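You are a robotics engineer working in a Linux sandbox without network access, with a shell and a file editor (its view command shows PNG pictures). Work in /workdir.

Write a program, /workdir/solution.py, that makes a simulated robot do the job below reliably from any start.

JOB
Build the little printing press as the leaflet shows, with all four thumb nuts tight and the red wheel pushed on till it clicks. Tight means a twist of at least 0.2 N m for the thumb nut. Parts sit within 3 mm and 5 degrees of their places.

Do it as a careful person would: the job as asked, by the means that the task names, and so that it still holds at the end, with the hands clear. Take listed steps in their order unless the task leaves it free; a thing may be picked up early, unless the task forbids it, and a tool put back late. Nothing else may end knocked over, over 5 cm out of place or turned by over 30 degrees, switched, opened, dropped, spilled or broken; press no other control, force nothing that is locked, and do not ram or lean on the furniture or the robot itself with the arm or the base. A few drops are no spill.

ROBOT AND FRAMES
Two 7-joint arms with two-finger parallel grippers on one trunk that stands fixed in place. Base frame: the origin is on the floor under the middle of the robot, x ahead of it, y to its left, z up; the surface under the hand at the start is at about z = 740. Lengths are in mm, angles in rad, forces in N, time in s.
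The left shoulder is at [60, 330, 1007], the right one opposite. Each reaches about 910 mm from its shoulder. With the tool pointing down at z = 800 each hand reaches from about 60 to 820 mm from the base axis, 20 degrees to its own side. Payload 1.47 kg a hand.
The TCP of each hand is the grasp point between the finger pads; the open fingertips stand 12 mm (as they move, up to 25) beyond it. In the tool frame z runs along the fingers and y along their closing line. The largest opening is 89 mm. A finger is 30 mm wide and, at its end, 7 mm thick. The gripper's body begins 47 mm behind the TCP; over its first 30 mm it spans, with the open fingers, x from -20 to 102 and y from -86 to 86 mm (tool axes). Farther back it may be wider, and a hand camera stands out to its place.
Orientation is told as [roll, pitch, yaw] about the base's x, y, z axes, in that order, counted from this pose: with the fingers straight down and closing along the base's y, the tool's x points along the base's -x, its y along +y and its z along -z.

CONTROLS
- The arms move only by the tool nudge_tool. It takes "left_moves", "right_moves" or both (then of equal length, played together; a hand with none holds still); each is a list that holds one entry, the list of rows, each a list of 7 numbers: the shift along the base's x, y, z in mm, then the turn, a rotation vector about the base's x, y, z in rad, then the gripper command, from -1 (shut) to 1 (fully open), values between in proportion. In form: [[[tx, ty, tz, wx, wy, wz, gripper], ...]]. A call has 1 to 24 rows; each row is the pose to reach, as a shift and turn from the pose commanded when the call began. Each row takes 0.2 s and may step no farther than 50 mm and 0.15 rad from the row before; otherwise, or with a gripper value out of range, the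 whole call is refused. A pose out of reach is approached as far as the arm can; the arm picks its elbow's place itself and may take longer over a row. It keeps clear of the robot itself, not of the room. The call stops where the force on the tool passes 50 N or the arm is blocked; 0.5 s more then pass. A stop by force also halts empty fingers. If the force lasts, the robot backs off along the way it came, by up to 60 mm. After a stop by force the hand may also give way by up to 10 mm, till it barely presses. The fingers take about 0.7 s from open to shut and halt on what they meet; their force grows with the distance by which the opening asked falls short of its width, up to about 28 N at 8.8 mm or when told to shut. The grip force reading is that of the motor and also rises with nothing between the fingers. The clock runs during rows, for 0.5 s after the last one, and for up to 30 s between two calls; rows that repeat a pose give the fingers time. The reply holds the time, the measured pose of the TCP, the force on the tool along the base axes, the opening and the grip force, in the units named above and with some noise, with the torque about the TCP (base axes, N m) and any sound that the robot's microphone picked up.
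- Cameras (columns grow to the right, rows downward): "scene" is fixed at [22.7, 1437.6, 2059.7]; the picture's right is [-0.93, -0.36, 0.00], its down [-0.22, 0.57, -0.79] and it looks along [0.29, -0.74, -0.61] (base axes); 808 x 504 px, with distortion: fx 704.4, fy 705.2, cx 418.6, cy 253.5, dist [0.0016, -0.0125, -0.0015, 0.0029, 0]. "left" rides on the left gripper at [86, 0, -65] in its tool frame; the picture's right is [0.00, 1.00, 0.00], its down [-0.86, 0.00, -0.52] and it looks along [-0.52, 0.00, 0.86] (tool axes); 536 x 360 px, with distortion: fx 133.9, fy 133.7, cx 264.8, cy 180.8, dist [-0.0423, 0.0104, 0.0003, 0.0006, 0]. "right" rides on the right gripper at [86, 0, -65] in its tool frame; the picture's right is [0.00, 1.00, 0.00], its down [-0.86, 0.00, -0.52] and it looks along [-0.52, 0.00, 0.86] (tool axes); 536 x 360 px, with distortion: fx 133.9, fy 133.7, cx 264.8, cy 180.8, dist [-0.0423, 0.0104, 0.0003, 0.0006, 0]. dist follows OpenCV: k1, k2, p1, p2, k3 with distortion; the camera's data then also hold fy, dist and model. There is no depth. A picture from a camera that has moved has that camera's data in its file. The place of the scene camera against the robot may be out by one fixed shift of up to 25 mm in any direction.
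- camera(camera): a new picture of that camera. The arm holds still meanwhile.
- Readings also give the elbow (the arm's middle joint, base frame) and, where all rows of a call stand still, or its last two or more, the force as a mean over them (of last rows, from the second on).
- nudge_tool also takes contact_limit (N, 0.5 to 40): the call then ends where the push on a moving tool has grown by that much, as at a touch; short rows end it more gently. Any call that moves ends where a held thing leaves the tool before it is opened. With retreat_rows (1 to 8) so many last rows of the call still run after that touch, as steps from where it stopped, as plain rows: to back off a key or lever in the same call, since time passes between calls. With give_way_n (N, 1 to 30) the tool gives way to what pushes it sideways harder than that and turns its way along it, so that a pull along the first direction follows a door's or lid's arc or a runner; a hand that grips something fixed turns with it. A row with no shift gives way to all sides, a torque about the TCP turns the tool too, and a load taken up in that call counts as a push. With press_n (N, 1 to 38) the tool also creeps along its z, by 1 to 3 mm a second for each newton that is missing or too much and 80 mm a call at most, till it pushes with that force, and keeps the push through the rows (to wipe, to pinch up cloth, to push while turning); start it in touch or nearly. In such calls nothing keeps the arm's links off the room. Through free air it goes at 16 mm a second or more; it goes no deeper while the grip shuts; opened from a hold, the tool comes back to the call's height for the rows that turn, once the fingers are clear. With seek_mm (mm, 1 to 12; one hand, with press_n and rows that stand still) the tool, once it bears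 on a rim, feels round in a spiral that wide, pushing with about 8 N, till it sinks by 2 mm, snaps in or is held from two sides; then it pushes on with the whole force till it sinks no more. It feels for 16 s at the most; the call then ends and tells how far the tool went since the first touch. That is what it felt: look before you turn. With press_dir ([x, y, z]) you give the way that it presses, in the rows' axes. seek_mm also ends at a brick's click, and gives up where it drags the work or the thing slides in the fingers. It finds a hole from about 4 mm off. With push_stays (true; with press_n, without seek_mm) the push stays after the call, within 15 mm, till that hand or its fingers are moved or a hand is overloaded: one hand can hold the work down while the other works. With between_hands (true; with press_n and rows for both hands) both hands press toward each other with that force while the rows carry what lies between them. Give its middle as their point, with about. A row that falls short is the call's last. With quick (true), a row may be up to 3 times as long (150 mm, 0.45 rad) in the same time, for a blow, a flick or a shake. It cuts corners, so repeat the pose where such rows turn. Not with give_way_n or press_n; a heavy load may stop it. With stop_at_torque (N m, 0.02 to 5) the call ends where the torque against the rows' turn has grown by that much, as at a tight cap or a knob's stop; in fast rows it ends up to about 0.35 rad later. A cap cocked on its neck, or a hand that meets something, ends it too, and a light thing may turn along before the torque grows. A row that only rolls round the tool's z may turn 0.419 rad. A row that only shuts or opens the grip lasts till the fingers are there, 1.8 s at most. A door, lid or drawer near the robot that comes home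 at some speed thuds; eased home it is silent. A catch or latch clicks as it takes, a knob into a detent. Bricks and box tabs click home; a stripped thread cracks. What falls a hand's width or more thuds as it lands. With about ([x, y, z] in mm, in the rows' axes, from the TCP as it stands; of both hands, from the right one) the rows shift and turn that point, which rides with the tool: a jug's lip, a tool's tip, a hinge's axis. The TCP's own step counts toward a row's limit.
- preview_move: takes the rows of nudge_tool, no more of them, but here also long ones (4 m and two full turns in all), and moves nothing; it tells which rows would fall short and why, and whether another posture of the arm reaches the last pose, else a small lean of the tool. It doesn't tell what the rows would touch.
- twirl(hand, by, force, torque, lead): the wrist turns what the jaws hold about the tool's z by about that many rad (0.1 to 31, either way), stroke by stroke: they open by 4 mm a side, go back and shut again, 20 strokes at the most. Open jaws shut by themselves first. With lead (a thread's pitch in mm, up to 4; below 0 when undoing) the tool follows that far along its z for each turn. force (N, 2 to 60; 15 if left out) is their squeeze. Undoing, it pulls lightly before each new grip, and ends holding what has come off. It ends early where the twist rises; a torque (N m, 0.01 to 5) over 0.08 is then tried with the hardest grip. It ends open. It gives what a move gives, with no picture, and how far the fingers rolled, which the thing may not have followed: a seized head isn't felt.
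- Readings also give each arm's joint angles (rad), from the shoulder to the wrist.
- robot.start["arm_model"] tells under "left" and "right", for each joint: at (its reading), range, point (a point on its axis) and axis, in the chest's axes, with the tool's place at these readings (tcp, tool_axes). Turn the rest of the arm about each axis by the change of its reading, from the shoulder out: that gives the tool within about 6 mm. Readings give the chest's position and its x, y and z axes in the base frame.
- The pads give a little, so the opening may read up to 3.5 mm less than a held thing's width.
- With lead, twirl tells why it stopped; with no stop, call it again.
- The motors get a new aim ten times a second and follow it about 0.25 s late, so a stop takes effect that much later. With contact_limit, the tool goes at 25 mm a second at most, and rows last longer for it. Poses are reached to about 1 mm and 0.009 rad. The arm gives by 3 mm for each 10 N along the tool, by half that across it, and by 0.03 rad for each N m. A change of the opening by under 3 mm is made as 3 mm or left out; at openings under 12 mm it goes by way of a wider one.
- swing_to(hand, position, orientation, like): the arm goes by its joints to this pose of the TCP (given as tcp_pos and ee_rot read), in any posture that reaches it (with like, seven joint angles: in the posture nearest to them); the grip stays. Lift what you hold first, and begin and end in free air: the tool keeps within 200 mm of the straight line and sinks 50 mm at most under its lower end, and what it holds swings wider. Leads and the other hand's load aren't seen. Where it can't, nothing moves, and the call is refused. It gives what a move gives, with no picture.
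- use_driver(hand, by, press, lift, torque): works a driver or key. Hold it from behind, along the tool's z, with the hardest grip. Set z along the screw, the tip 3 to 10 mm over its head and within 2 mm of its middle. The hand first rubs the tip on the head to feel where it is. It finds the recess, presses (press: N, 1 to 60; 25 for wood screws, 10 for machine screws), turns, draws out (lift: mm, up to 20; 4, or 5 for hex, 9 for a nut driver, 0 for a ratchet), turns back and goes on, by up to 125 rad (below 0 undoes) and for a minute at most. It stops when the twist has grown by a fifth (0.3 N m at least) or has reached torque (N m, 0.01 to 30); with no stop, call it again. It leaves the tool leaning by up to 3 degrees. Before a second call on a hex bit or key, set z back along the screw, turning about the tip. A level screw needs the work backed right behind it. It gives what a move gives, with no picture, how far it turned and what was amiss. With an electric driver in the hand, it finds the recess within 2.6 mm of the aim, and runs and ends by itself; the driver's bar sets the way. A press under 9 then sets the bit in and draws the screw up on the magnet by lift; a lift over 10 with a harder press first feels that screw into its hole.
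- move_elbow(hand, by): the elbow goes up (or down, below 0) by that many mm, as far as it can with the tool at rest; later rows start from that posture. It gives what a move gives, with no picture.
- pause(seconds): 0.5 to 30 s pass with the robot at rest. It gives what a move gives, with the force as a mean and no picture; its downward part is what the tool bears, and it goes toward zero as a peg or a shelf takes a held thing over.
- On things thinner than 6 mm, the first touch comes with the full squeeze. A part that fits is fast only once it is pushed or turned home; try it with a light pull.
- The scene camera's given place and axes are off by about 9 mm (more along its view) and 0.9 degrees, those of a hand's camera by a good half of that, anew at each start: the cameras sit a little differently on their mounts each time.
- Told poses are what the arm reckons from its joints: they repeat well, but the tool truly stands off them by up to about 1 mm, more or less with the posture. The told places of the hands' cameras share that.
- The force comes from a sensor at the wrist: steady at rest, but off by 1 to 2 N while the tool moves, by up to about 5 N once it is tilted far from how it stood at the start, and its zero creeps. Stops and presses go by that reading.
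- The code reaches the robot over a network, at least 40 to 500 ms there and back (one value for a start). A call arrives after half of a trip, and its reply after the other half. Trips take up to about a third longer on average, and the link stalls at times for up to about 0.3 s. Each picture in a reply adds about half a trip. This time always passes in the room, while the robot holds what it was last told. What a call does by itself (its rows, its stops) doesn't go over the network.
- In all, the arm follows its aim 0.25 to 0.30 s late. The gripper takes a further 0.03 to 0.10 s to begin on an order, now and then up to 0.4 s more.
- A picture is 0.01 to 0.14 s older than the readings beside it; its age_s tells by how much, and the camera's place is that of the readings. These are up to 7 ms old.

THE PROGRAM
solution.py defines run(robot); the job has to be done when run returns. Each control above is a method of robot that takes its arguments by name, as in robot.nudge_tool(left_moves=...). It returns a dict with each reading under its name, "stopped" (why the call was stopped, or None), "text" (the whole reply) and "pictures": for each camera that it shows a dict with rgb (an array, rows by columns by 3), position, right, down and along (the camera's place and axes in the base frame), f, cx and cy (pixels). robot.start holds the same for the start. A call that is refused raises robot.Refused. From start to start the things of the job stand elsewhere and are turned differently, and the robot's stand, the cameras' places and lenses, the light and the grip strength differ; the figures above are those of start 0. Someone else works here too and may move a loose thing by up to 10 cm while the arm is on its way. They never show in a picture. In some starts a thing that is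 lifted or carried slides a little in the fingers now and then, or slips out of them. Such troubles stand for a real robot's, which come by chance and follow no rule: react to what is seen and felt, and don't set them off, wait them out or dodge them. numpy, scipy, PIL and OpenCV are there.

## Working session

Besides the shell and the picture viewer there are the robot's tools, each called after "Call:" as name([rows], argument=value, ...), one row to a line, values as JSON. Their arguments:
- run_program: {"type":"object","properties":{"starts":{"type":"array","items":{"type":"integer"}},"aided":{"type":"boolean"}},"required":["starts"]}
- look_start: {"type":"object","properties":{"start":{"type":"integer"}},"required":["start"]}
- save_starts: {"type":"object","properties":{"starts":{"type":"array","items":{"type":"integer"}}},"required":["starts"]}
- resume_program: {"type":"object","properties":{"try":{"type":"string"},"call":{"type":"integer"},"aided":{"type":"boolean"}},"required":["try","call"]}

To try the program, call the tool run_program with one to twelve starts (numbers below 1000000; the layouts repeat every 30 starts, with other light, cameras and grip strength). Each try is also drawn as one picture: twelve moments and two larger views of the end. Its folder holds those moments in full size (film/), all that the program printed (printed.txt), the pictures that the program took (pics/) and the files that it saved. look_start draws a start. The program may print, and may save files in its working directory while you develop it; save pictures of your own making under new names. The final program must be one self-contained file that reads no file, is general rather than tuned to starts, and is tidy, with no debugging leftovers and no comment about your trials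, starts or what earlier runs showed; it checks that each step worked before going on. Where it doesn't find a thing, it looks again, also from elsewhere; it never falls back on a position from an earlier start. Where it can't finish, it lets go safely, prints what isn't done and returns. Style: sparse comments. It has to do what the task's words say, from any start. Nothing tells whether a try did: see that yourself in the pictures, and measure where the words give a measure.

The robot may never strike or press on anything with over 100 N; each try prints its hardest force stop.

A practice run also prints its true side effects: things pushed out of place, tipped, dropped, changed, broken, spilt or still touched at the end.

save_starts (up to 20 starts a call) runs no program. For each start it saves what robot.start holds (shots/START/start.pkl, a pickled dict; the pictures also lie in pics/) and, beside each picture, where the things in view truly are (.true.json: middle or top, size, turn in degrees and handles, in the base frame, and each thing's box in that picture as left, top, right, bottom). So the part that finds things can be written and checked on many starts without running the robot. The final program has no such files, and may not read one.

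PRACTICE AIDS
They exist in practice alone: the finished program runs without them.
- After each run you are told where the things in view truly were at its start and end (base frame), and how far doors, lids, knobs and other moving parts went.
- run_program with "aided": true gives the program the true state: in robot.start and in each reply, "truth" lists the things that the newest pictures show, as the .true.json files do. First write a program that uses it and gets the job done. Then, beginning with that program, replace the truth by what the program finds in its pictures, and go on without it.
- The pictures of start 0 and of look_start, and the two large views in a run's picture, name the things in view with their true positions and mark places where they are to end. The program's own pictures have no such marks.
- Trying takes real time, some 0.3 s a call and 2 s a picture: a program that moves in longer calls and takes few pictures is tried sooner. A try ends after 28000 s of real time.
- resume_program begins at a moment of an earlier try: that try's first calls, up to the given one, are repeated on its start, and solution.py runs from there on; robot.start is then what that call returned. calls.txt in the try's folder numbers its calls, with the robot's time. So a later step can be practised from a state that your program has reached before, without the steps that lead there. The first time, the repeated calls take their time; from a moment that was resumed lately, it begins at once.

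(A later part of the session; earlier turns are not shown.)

Call:
run_program(starts=[2,4,5,7,9,12,17,18,22,28], aided=true)

```text
start 2: the program ran to its end; ended at 47 s after 27 calls; force stops 0; side effects: none; picture: runs/011_start2/film.png
truly, at the start (base frame, mm): bronze bearing middle [514.0, -191.0, 750.0], turned -131.0 degrees; white bearing middle [798.0, -296.0, 753.0], turned 67.0 degrees; black bridge middle [428.0, -290.0, 753.0], turned 1.0 degrees; bronze bearing middle [375.0, -375.0, 750.0], turned 70.0 degrees; white bearing middle [515.0, -470.0, 753.0], turned 98.0 degrees; black bridge middle [504.0, -560.0, 753.0], turned -43.0 degrees; drive roller middle [673.0, 19.0, 766.0], turned -95.0 degrees; dark top roller middle [693.0, 92.0, 768.0], turned -95.0 degrees; orange guide roller middle [698.0, 159.0, 757.0], turned -95.0 degrees; orange guide roller middle [702.0, 209.0, 757.0], turned -95.0 degrees; brown press bed middle [730.0, -489.0, 767.0], turned -85.0 degrees; thumb nut middle [482.0, -115.0, 747.0], turned 118.0 degrees; thumb nut middle [387.0, -14.0, 747.0], turned 138.0 degrees; thumb nut middle [449.0, 110.0, 747.0], turned -174.0 degrees; thumb nut middle [434.0, 203.0, 747.0], turned 80.0 degrees; red hand wheel middle [804.0, -29.0, 798.0], turned -93.0 degrees
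truly, at the end (base frame, mm): bronze bearing middle [514.0, -191.0, 750.0], turned -131.0 degrees; white bearing middle [798.0, -296.0, 753.0], turned 67.0 degrees; black bridge middle [428.0, -290.0, 753.0], turned 1.0 degrees; bronze bearing middle [375.0, -375.0, 750.0], turned 70.0 degrees; white bearing middle [515.0, -470.0, 753.0], turned 98.0 degrees; black bridge middle [504.0, -560.0, 753.0], turned -43.0 degrees; drive roller middle [673.0, 19.0, 766.0], turned -95.0 degrees; dark top roller middle [693.0, 92.0, 768.0], turned -95.0 degrees; orange guide roller middle [698.0, 159.0, 757.0], turned -95.0 degrees; orange guide roller middle [702.0, 209.0, 757.0], turned -95.0 degrees; brown press bed middle [730.0, -489.0, 767.0], turned -85.0 degrees; thumb nut middle [482.0, -115.0, 747.0], turned 118.0 degrees; thumb nut middle [387.0, -14.0, 747.0], turned 138.0 degrees; thumb nut middle [449.0, 110.0, 747.0], turned -174.0 degrees; thumb nut middle [434.0, 203.0, 747.0], turned 80.0 degrees; red hand wheel middle [804.0, -29.0, 798.0], turned -93.0 degrees
[ 0.304 -0.625 -0.572  2.32  -0.328  1.377 -1.682] [ 0.31 -0.63 -0.58  2.32 -0.33  1.38 -1.68] 1.9
[-0.18  -0.515 -0.208  2.328 -0.105  1.323 -1.908] [-0.21 -0.51 -0.19  2.33 -0.09  1.32 -1.92] 4.3
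[ 0.354 -0.644 -0.606  2.318 -0.356  1.386 -1.656]
no route left [ 360.    470.   1030.      0.      0.      1.57]
[ 2.674  0.342 -1.955  2.354 -0.04   0.548  0.789]

start 4: the program ran to its end; ended at 51 s after 27 calls; force stops 0; side effects: none; picture: runs/011_start4/film.png
truly, at the start (base frame, mm): bronze bearing middle [414.0, -6.0, 750.0], turned -87.0 degrees; black bridge middle [432.0, -318.0, 753.0], turned 94.0 degrees; bronze bearing middle [460.0, -34.0, 750.0], turned -63.0 degrees; white bearing middle [539.0, -257.0, 753.0], turned -122.0 degrees; black bridge middle [591.0, -201.0, 753.0], turned -92.0 degrees; drive roller middle [646.0, 185.0, 766.0], turned -75.0 degrees; dark top roller middle [640.0, 262.0, 768.0], turned -75.0 degrees; orange guide roller middle [622.0, 326.0, 757.0], turned -75.0 degrees; orange guide roller middle [609.0, 374.0, 757.0], turned -75.0 degrees; brown press bed middle [728.0, -261.0, 767.0], turned -89.0 degrees; thumb nut middle [783.0, 424.0, 747.0], turned 155.0 degrees; thumb nut middle [519.0, 55.0, 747.0], turned -87.0 degrees; thumb nut middle [502.0, 248.0, 747.0], turned 60.0 degrees; thumb nut middle [446.0, 199.0, 747.0], turned 48.0 degrees; red hand wheel middle [794.0, 80.0, 798.0], turned -93.0 degrees; roller rest middle [636.0, 276.0, 748.0], turned -75.0 degrees
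truly, at the end (base frame, mm): bronze bearing middle [414.0, -6.0, 750.0], turned -87.0 degrees; black bridge middle [432.0, -318.0, 753.0], turned 94.0 degrees; bronze bearing middle [460.0, -34.0, 750.0], turned -63.0 degrees; white bearing middle [539.0, -257.0, 753.0], turned -122.0 degrees; black bridge middle [591.0, -201.0, 753.0], turned -92.0 degrees; drive roller middle [646.0, 185.0, 766.0], turned -75.0 degrees; dark top roller middle [640.0, 262.0, 768.0], turned -75.0 degrees; orange guide roller middle [622.0, 326.0, 757.0], turned -75.0 degrees; orange guide roller middle [609.0, 374.0, 757.0], turned -75.0 degrees; brown press bed middle [728.0, -261.0, 767.0], turned -89.0 degrees; thumb nut middle [783.0, 424.0, 747.0], turned 155.0 degrees; thumb nut middle [519.0, 55.0, 747.0], turned -87.0 degrees; thumb nut middle [502.0, 248.0, 747.0], turned 60.0 degrees; thumb nut middle [446.0, 199.0, 747.0], turned 48.0 degrees; red hand wheel middle [794.0, 80.0, 798.0], turned -93.0 degrees; roller rest middle [636.0, 276.0, 748.0], turned -75.0 degrees
no route left [ 360.    470.   1030.      0.      0.      1.57]

start 5: the program ran to its end; ended at 48 s after 27 calls; force stops 0; side effects: none; picture: runs/011_start5/film.png
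truly, at the start (base frame, mm): bronze bearing middle [446.0, -203.0, 750.0], turned -134.0 degrees; white bearing middle [445.0, -476.0, 753.0], turned -100.0 degrees; black bridge middle [668.0, -622.0, 753.0], turned 124.0 degrees; bronze bearing middle [512.0, -288.0, 750.0], turned -3.0 degrees; white bearing middle [502.0, -462.0, 753.0], turned -20.0 degrees; black bridge middle [602.0, -369.0, 753.0], turned -116.0 degrees; drive roller middle [642.0, 69.0, 766.0], turned -105.0 degrees; dark top roller middle [674.0, 138.0, 768.0], turned -105.0 degrees; orange guide roller middle [692.0, 203.0, 757.0], turned -105.0 degrees; orange guide roller middle [705.0, 251.0, 757.0], turned -105.0 degrees; brown press bed middle [747.0, -423.0, 767.0], turned -104.0 degrees; thumb nut middle [483.0, 119.0, 747.0], turned 42.0 degrees; thumb nut middle [524.0, -193.0, 747.0], turned 84.0 degrees; thumb nut middle [414.0, -60.0, 747.0], turned -4.0 degrees; red hand wheel middle [833.0, 67.0, 798.0], turned -80.0 degrees
truly, at the end (base frame, mm): bronze bearing middle [446.0, -203.0, 750.0], turned -134.0 degrees; white bearing middle [445.0, -476.0, 753.0], turned -100.0 degrees; black bridge middle [668.0, -622.0, 753.0], turned 124.0 degrees; bronze bearing middle [512.0, -288.0, 750.0], turned -3.0 degrees; white bearing middle [502.0, -462.0, 753.0], turned -20.0 degrees; black bridge middle [602.0, -369.0, 753.0], turned -116.0 degrees; drive roller middle [642.0, 69.0, 766.0], turned -105.0 degrees; dark top roller middle [674.0, 138.0, 768.0], turned -105.0 degrees; orange guide roller middle [692.0, 203.0, 757.0], turned -105.0 degrees; orange guide roller middle [705.0, 251.0, 757.0], turned -105.0 degrees; brown press bed middle [747.0, -423.0, 767.0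], turned -104.0 degrees; thumb nut middle [483.0, 119.0, 747.0], turned 42.0 degrees; thumb nut middle [524.0, -193.0, 747.0], turned 84.0 degrees; thumb nut middle [414.0, -60.0, 747.0], turned -4.0 degrees; red hand wheel middle [833.0, 67.0, 798.0], turned -80.0 degrees; roller rest middle [678.0, 153.0, 748.0], turned -105.0 degrees
no route left [ 360.    470.   1030.      0.      0.      1.57]

start 7: the program ran to its end; ended at 47 s after 25 calls; force stops 0; side effects: none; picture: runs/011_start7/film.png
truly, at the start (base frame, mm): bronze bearing middle [464.0, -455.0, 750.0], turned -98.0 degrees; white bearing middle [429.0, -175.0, 753.0], turned -111.0 degrees; black bridge middle [445.0, -381.0, 753.0], turned -153.0 degrees; white bearing middle [539.0, -63.0, 753.0], turned 51.0 degrees; black bridge middle [513.0, -311.0, 753.0], turned 178.0 degrees; drive roller middle [658.0, 144.0, 766.0], turned -98.0 degrees; dark top roller middle [682.0, 216.0, 768.0], turned -98.0 degrees; orange guide roller middle [691.0, 283.0, 757.0], turned -98.0 degrees; orange guide roller middle [698.0, 332.0, 757.0], turned -98.0 degrees; brown press bed middle [758.0, -335.0, 767.0], turned -79.0 degrees; thumb nut middle [463.0, -107.0, 747.0], turned -57.0 degrees; thumb nut middle [609.0, 61.0, 747.0], turned -147.0 degrees; thumb nut middle [534.0, 14.0, 747.0], turned -83.0 degrees; thumb nut middle [499.0, 242.0, 747.0], turned -98.0 degrees; red hand wheel middle [805.0, 76.0, 798.0], turned -79.0 degrees
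truly, at the end (base frame, mm): bronze bearing middle [464.0, -455.0, 750.0], turned -98.0 degrees; white bearing middle [429.0, -175.0, 753.0], turned -111.0 degrees; black bridge middle [445.0, -381.0, 753.0], turned -153.0 degrees; bronze bearing middle [792.0, -178.0, 750.0], turned 50.0 degrees; white bearing middle [539.0, -63.0, 753.0], turned 51.0 degrees; black bridge middle [513.0, -311.0, 753.0], turned 178.0 degrees; drive roller middle [658.0, 144.0, 766.0], turned -98.0 degrees; dark top roller middle [682.0, 216.0, 768.0], turned -98.0 degrees; orange guide roller middle [691.0, 283.0, 757.0], turned -98.0 degrees; orange guide roller middle [698.0, 332.0, 757.0], turned -98.0 degrees; brown press bed middle [758.0, -335.0, 767.0], turned -79.0 degrees; thumb nut middle [463.0, -107.0, 747.0], turned -57.0 degrees; thumb nut middle [609.0, 61.0, 747.0], turned -147.0 degrees; thumb nut middle [534.0, 14.0, 747.0], turned -83.0 degrees; thumb nut middle [499.0, 242.0, 747.0], turned -98.0 degrees; red hand wheel middle [805.0, 76.0, 798.0], turned -79.0 degrees
no route right [ 450.   -333.62  960.      0.     -0.5    -3.14]
no route left [ 360.    470.   1030.      0.      0.      1.57]

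start 9: the program ran to its end; ended at 45 s after 27 calls; force stops 0; side effects: none; picture: runs/011_start9/film.png
truly, at the start (base frame, mm): bronze bearing middle [610.0, -172.0, 750.0], turned 71.0 degrees; black bridge middle [473.0, -5.0, 753.0], turned 23.0 degrees; bronze bearing middle [619.0, -382.0, 750.0], turned 151.0 degrees; white bearing middle [429.0, -119.0, 753.0], turned 94.0 degrees; black bridge middle [501.0, -207.0, 753.0], turned -71.0 degrees; drive roller middle [661.0, 203.0, 766.0], turned -99.0 degrees; dark top roller middle [687.0, 275.0, 768.0], turned -99.0 degrees; orange guide roller middle [697.0, 341.0, 757.0], turned -99.0 degrees; orange guide roller middle [705.0, 390.0, 757.0], turned -99.0 degrees; brown press bed middle [783.0, -376.0, 762.0], turned 3.0 degrees; thumb nut middle [409.0, 236.0, 747.0], turned 9.0 degrees; thumb nut middle [502.0, 110.0, 747.0], turned -101.0 degrees; thumb nut middle [487.0, 197.0, 747.0], turned 47.0 degrees; thumb nut middle [666.0, 483.0, 747.0], turned 92.0 degrees; red hand wheel middle [803.0, 58.0, 798.0], turned -55.0 degrees
truly, at the end (base frame, mm): bronze bearing middle [610.0, -172.0, 750.0], turned 71.0 degrees; white bearing middle [791.0, -86.0, 753.0], turned 97.0 degrees; black bridge middle [473.0, -5.0, 753.0], turned 23.0 degrees; bronze bearing middle [619.0, -382.0, 750.0], turned 151.0 degrees; white bearing middle [429.0, -119.0, 753.0], turned 94.0 degrees; black bridge middle [501.0, -207.0, 753.0], turned -71.0 degrees; drive roller middle [661.0, 203.0, 766.0], turned -99.0 degrees; dark top roller middle [687.0, 275.0, 768.0], turned -99.0 degrees; orange guide roller middle [697.0, 341.0, 757.0], turned -99.0 degrees; orange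 guide roller middle [705.0, 390.0, 757.0], turned -99.0 degrees; brown press bed middle [783.0, -376.0, 762.0], turned 3.0 degrees; thumb nut middle [409.0, 236.0, 747.0], turned 9.0 degrees; thumb nut middle [502.0, 110.0, 747.0], turned -101.0 degrees; thumb nut middle [487.0, 197.0, 747.0], turned 47.0 degrees; thumb nut middle [666.0, 483.0, 747.0], turned 92.0 degrees; red hand wheel middle [803.0, 58.0, 798.0], turned -55.0 degrees
no route left [ 360.    470.   1030.      0.      0.      1.57]

start 12: the program ran to its end; ended at 50 s after 27 calls; force stops 0; side effects: none; picture: runs/011_start12/film.png
truly, at the start (base frame, mm): bronze bearing middle [590.0, 3.0, 750.0], turned -97.0 degrees; white bearing middle [679.0, -272.0, 753.0], turned -133.0 degrees; black bridge middle [539.0, -347.0, 753.0], turned 179.0 degrees; bronze bearing middle [622.0, -251.0, 750.0], turned -90.0 degrees; white bearing middle [508.0, -283.0, 753.0], turned 104.0 degrees; black bridge middle [656.0, -442.0, 753.0], turned -78.0 degrees; drive roller middle [735.0, 116.0, 766.0], turned -57.0 degrees; dark top roller middle [705.0, 186.0, 768.0], turned -57.0 degrees; orange guide roller middle [668.0, 243.0, 757.0], turned -57.0 degrees; orange guide roller middle [641.0, 284.0, 757.0], turned -57.0 degrees; brown press bed middle [809.0, -398.0, 767.0], turned -90.0 degrees; thumb nut middle [577.0, -118.0, 747.0], turned -11.0 degrees; thumb nut middle [524.0, -141.0, 747.0], turned 65.0 degrees; thumb nut middle [519.0, 12.0, 747.0], turned 133.0 degrees; thumb nut middle [458.0, 97.0, 747.0], turned 99.0 degrees; red hand wheel middle [875.0, 125.0, 798.0], turned -111.0 degrees
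truly, at the end (base frame, mm): bronze bearing middle [590.0, 3.0, 750.0], turned -97.0 degrees; white bearing middle [679.0, -272.0, 753.0], turned -133.0 degrees; black bridge middle [539.0, -347.0, 753.0], turned 179.0 degrees; bronze bearing middle [622.0, -251.0, 750.0], turned -90.0 degrees; white bearing middle [508.0, -283.0, 753.0], turned 104.0 degrees; black bridge middle [656.0, -442.0, 753.0], turned -78.0 degrees; drive roller middle [735.0, 116.0, 766.0], turned -57.0 degrees; dark top roller middle [705.0, 186.0, 768.0], turned -57.0 degrees; orange guide roller middle [668.0, 243.0, 757.0], turned -57.0 degrees; orange guide roller middle [641.0, 284.0, 757.0], turned -57.0 degrees; brown press bed middle [809.0, -398.0, 767.0], turned -90.0 degrees; thumb nut middle [577.0, -118.0, 747.0], turned -11.0 degrees; thumb nut middle [524.0, -141.0, 747.0], turned 65.0 degrees; thumb nut middle [519.0, 12.0, 747.0], turned 133.0 degrees; thumb nut middle [458.0, 97.0, 747.0], turned 99.0 degrees; red hand wheel middle [875.0, 125.0, 798.0], turned -111.0 degrees
no route left [ 360.    470.   1030.      0.      0.      1.57]

start 17: the program ran to its end; ended at 51 s after 27 calls; force stops 0; side effects: none; picture: runs/011_start17/film.png
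truly, at the start (base frame, mm): bronze bearing middle [538.0, 13.0, 750.0], turned 6.0 degrees; white bearing middle [503.0, -129.0, 753.0], turned -127.0 degrees; black bridge middle [412.0, 35.0, 753.0], turned -70.0 degrees; bronze bearing middle [384.0, -210.0, 750.0], turned -106.0 degrees; white bearing middle [456.0, -321.0, 753.0], turned -132.0 degrees; black bridge middle [545.0, -269.0, 753.0], turned 143.0 degrees; drive roller middle [633.0, 169.0, 766.0], turned -101.0 degrees; dark top roller middle [661.0, 241.0, 768.0], turned -101.0 degrees; orange guide roller middle [673.0, 306.0, 757.0], turned -101.0 degrees; orange guide roller middle [682.0, 356.0, 757.0], turned -101.0 degrees; brown press bed middle [818.0, -407.0, 760.0], turned 6.0 degrees; thumb nut middle [488.0, 403.0, 747.0], turned 179.0 degrees; thumb nut middle [469.0, 289.0, 747.0], turned -24.0 degrees; thumb nut middle [428.0, -118.0, 747.0], turned -30.0 degrees; thumb nut middle [501.0, 126.0, 747.0], turned 10.0 degrees; red hand wheel middle [794.0, 137.0, 798.0], turned -65.0 degrees
truly, at the end (base frame, mm): bronze bearing middle [538.0, 13.0, 750.0], turned 6.0 degrees; white bearing middle [503.0, -129.0, 753.0], turned -127.0 degrees; black bridge middle [412.0, 35.0, 753.0], turned -70.0 degrees; bronze bearing middle [384.0, -210.0, 750.0], turned -106.0 degrees; white bearing middle [456.0, -321.0, 753.0], turned -132.0 degrees; black bridge middle [545.0, -269.0, 753.0], turned 143.0 degrees; drive roller middle [633.0, 169.0, 766.0], turned -101.0 degrees; dark top roller middle [661.0, 241.0, 768.0], turned -101.0 degrees; orange guide roller middle [673.0, 306.0, 757.0], turned -101.0 degrees; orange guide roller middle [682.0, 356.0, 757.0], turned -101.0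 degrees; brown press bed middle [818.0, -407.0, 760.0], turned 6.0 degrees; thumb nut middle [488.0, 403.0, 747.0], turned 179.0 degrees; thumb nut middle [469.0, 289.0, 747.0], turned -24.0 degrees; thumb nut middle [428.0, -118.0, 747.0], turned -30.0 degrees; thumb nut middle [501.0, 126.0, 747.0], turned 10.0 degrees; red hand wheel middle [794.0, 137.0, 798.0], turned -65.0 degrees
no route left [ 360.    470.   1030.      0.      0.      1.57]

start 18: the program ran to its end; ended at 45 s after 27 calls; force stops 0; side effects: none; picture: runs/011_start18/film.png
truly, at the start (base frame, mm): bronze bearing middle [606.0, -217.0, 750.0], turned -6.0 degrees; white bearing middle [454.0, -167.0, 753.0], turned 45.0 degrees; black bridge middle [793.0, -91.0, 753.0], turned -34.0 degrees; bronze bearing middle [506.0, -374.0, 750.0], turned 140.0 degrees; white bearing middle [485.0, -243.0, 753.0], turned 58.0 degrees; black bridge middle [471.0, -82.0, 753.0], turned 123.0 degrees; drive roller middle [662.0, 198.0, 766.0], turned -91.0 degrees; dark top roller middle [677.0, 273.0, 768.0], turned -91.0 degrees; orange guide roller middle [679.0, 340.0, 757.0], turned -91.0 degrees; orange guide roller middle [680.0, 390.0, 757.0], turned -91.0 degrees; brown press bed middle [750.0, -342.0, 767.0], turned 73.0 degrees; thumb nut middle [769.0, -3.0, 747.0], turned 40.0 degrees; thumb nut middle [464.0, 96.0, 747.0], turned -120.0 degrees; thumb nut middle [504.0, 417.0, 747.0], turned -116.0 degrees; red hand wheel middle [804.0, 208.0, 798.0], turned -90.0 degrees
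truly, at the end (base frame, mm): bronze bearing middle [606.0, -217.0, 750.0], turned -6.0 degrees; white bearing middle [454.0, -167.0, 753.0], turned 45.0 degrees; black bridge middle [793.0, -91.0, 753.0], turned -34.0 degrees; bronze bearing middle [506.0, -374.0, 750.0], turned 140.0 degrees; white bearing middle [485.0, -243.0, 753.0], turned 58.0 degrees; black bridge middle [471.0, -82.0, 753.0], turned 123.0 degrees; drive roller middle [662.0, 198.0, 766.0], turned -91.0 degrees; dark top roller middle [677.0, 273.0, 768.0], turned -91.0 degrees; orange guide roller middle [679.0, 340.0, 757.0], turned -91.0 degrees; orange guide roller middle [680.0, 390.0, 757.0], turned -91.0 degrees; brown press bed middle [750.0, -342.0, 767.0], turned 73.0 degrees; thumb nut middle [769.0, -3.0, 747.0], turned 40.0 degrees; thumb nut middle [464.0, 96.0, 747.0], turned -120.0 degrees; thumb nut middle [769.0, 67.0, 747.0], turned -31.0 degrees; thumb nut middle [504.0, 417.0, 747.0], turned -116.0 degrees; red hand wheel middle [804.0, 208.0, 798.0], turned -90.0 degrees
no route left [ 360.    470.   1030.      0.      0.      1.57]

start 22: the program ran to its end; ended at 48 s after 27 calls; force stops 0; side effects: none; picture: runs/011_start22/film.png
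truly, at the start (base frame, mm): bronze bearing middle [671.0, -409.0, 750.0], turned -121.0 degrees; white bearing middle [564.0, -324.0, 753.0], turned 21.0 degrees; black bridge middle [486.0, -130.0, 753.0], turned 35.0 degrees; bronze bearing middle [498.0, -12.0, 750.0], turned -129.0 degrees; white bearing middle [585.0, -190.0, 753.0], turned 88.0 degrees; black bridge middle [413.0, -304.0, 753.0], turned 180.0 degrees; drive roller middle [670.0, 205.0, 766.0], turned -88.0 degrees; dark top roller middle [681.0, 280.0, 768.0], turned -88.0 degrees; orange guide roller middle [680.0, 347.0, 757.0], turned -88.0 degrees; orange guide roller middle [678.0, 397.0, 757.0], turned -88.0 degrees; brown press bed middle [775.0, -177.0, 767.0], turned -99.0 degrees; thumb nut middle [558.0, 342.0, 747.0], turned -72.0 degrees; thumb nut middle [495.0, 440.0, 747.0], turned 143.0 degrees; thumb nut middle [531.0, 71.0, 747.0], turned -5.0 degrees; thumb nut middle [383.0, 134.0, 747.0], turned 26.0 degrees; red hand wheel middle [787.0, 120.0, 798.0], turned -85.0 degrees
truly, at the end (base frame, mm): bronze bearing middle [671.0, -409.0, 750.0], turned -121.0 degrees; white bearing middle [564.0, -324.0, 753.0], turned 21.0 degrees; black bridge middle [486.0, -130.0, 753.0], turned 35.0 degrees; bronze bearing middle [498.0, -12.0, 750.0], turned -129.0 degrees; white bearing middle [585.0, -190.0, 753.0], turned 88.0 degrees; black bridge middle [413.0, -304.0, 753.0], turned 180.0 degrees; drive roller middle [670.0, 205.0, 766.0], turned -88.0 degrees; dark top roller middle [681.0, 280.0, 768.0], turned -88.0 degrees; orange guide roller middle [680.0, 347.0, 757.0], turned -88.0 degrees; orange guide roller middle [678.0, 397.0, 757.0], turned -88.0 degrees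; brown press bed middle [775.0, -177.0, 767.0], turned -99.0 degrees; thumb nut middle [558.0, 342.0, 747.0], turned -72.0 degrees; thumb nut middle [495.0, 440.0, 747.0], turned 143.0 degrees; thumb nut middle [531.0, 71.0, 747.0], turned -5.0 degrees; thumb nut middle [383.0, 134.0, 747.0], turned 26.0 degrees; red hand wheel middle [787.0, 120.0, 798.0], turned -85.0 degrees
no route left [ 360.    470.   1030.      0.      0.      1.57]

start 28: the program ran to its end; ended at 45 s after 27 calls; force stops 0; side effects: none; picture: runs/011_start28/film.png
truly, at the start (base frame, mm): white bearing middle [532.0, -519.0, 753.0], turned 52.0 degrees; black bridge middle [354.0, -409.0, 753.0], turned -78.0 degrees; bronze bearing middle [624.0, -594.0, 750.0], turned 152.0 degrees; white bearing middle [635.0, -664.0, 753.0], turned 7.0 degrees; black bridge middle [630.0, -431.0, 753.0], turned 39.0 degrees; drive roller middle [658.0, 9.0, 766.0], turned -95.0 degrees; dark top roller middle [678.0, 83.0, 768.0], turned -95.0 degrees; orange guide roller middle [684.0, 150.0, 757.0], turned -95.0 degrees; orange guide roller middle [688.0, 199.0, 757.0], turned -95.0 degrees; brown press bed middle [855.0, -515.0, 764.0], turned -176.0 degrees; thumb nut middle [412.0, -85.0, 747.0], turned -70.0 degrees; thumb nut middle [496.0, 34.0, 747.0], turned 56.0 degrees; thumb nut middle [828.0, 116.0, 747.0], turned 33.0 degrees; thumb nut middle [520.0, 269.0, 747.0], turned 51.0 degrees; red hand wheel middle [804.0, -27.0, 798.0], turned -102.0 degrees
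truly, at the end (base frame, mm): white bearing middle [532.0, -519.0, 753.0], turned 52.0 degrees; black bridge middle [354.0, -409.0, 753.0], turned -78.0 degrees; bronze bearing middle [624.0, -594.0, 750.0], turned 152.0 degrees; white bearing middle [635.0, -664.0, 753.0], turned 7.0 degrees; black bridge middle [630.0, -431.0, 753.0], turned 39.0 degrees; drive roller middle [658.0, 9.0, 766.0], turned -95.0 degrees; dark top roller middle [678.0, 83.0, 768.0], turned -95.0 degrees; orange guide roller middle [684.0, 150.0, 757.0], turned -95.0 degrees; orange guide roller middle [688.0, 199.0, 757.0], turned -95.0 degrees; brown press bed middle [855.0, -515.0, 764.0], turned -176.0 degrees; thumb nut middle [412.0, -85.0, 747.0], turned -70.0 degrees; thumb nut middle [496.0, 34.0, 747.0], turned 56.0 degrees; thumb nut middle [828.0, 116.0, 747.0], turned 33.0 degrees; thumb nut middle [520.0, 269.0, 747.0], turned 51.0 degrees; red hand wheel middle [804.0, -27.0, 798.0], turned -102.0 degrees; roller rest middle [679.0, 98.0, 748.0], turned -95.0 degrees
no route left [ 360.    470.   1030.      0.      0.      1.57]
```

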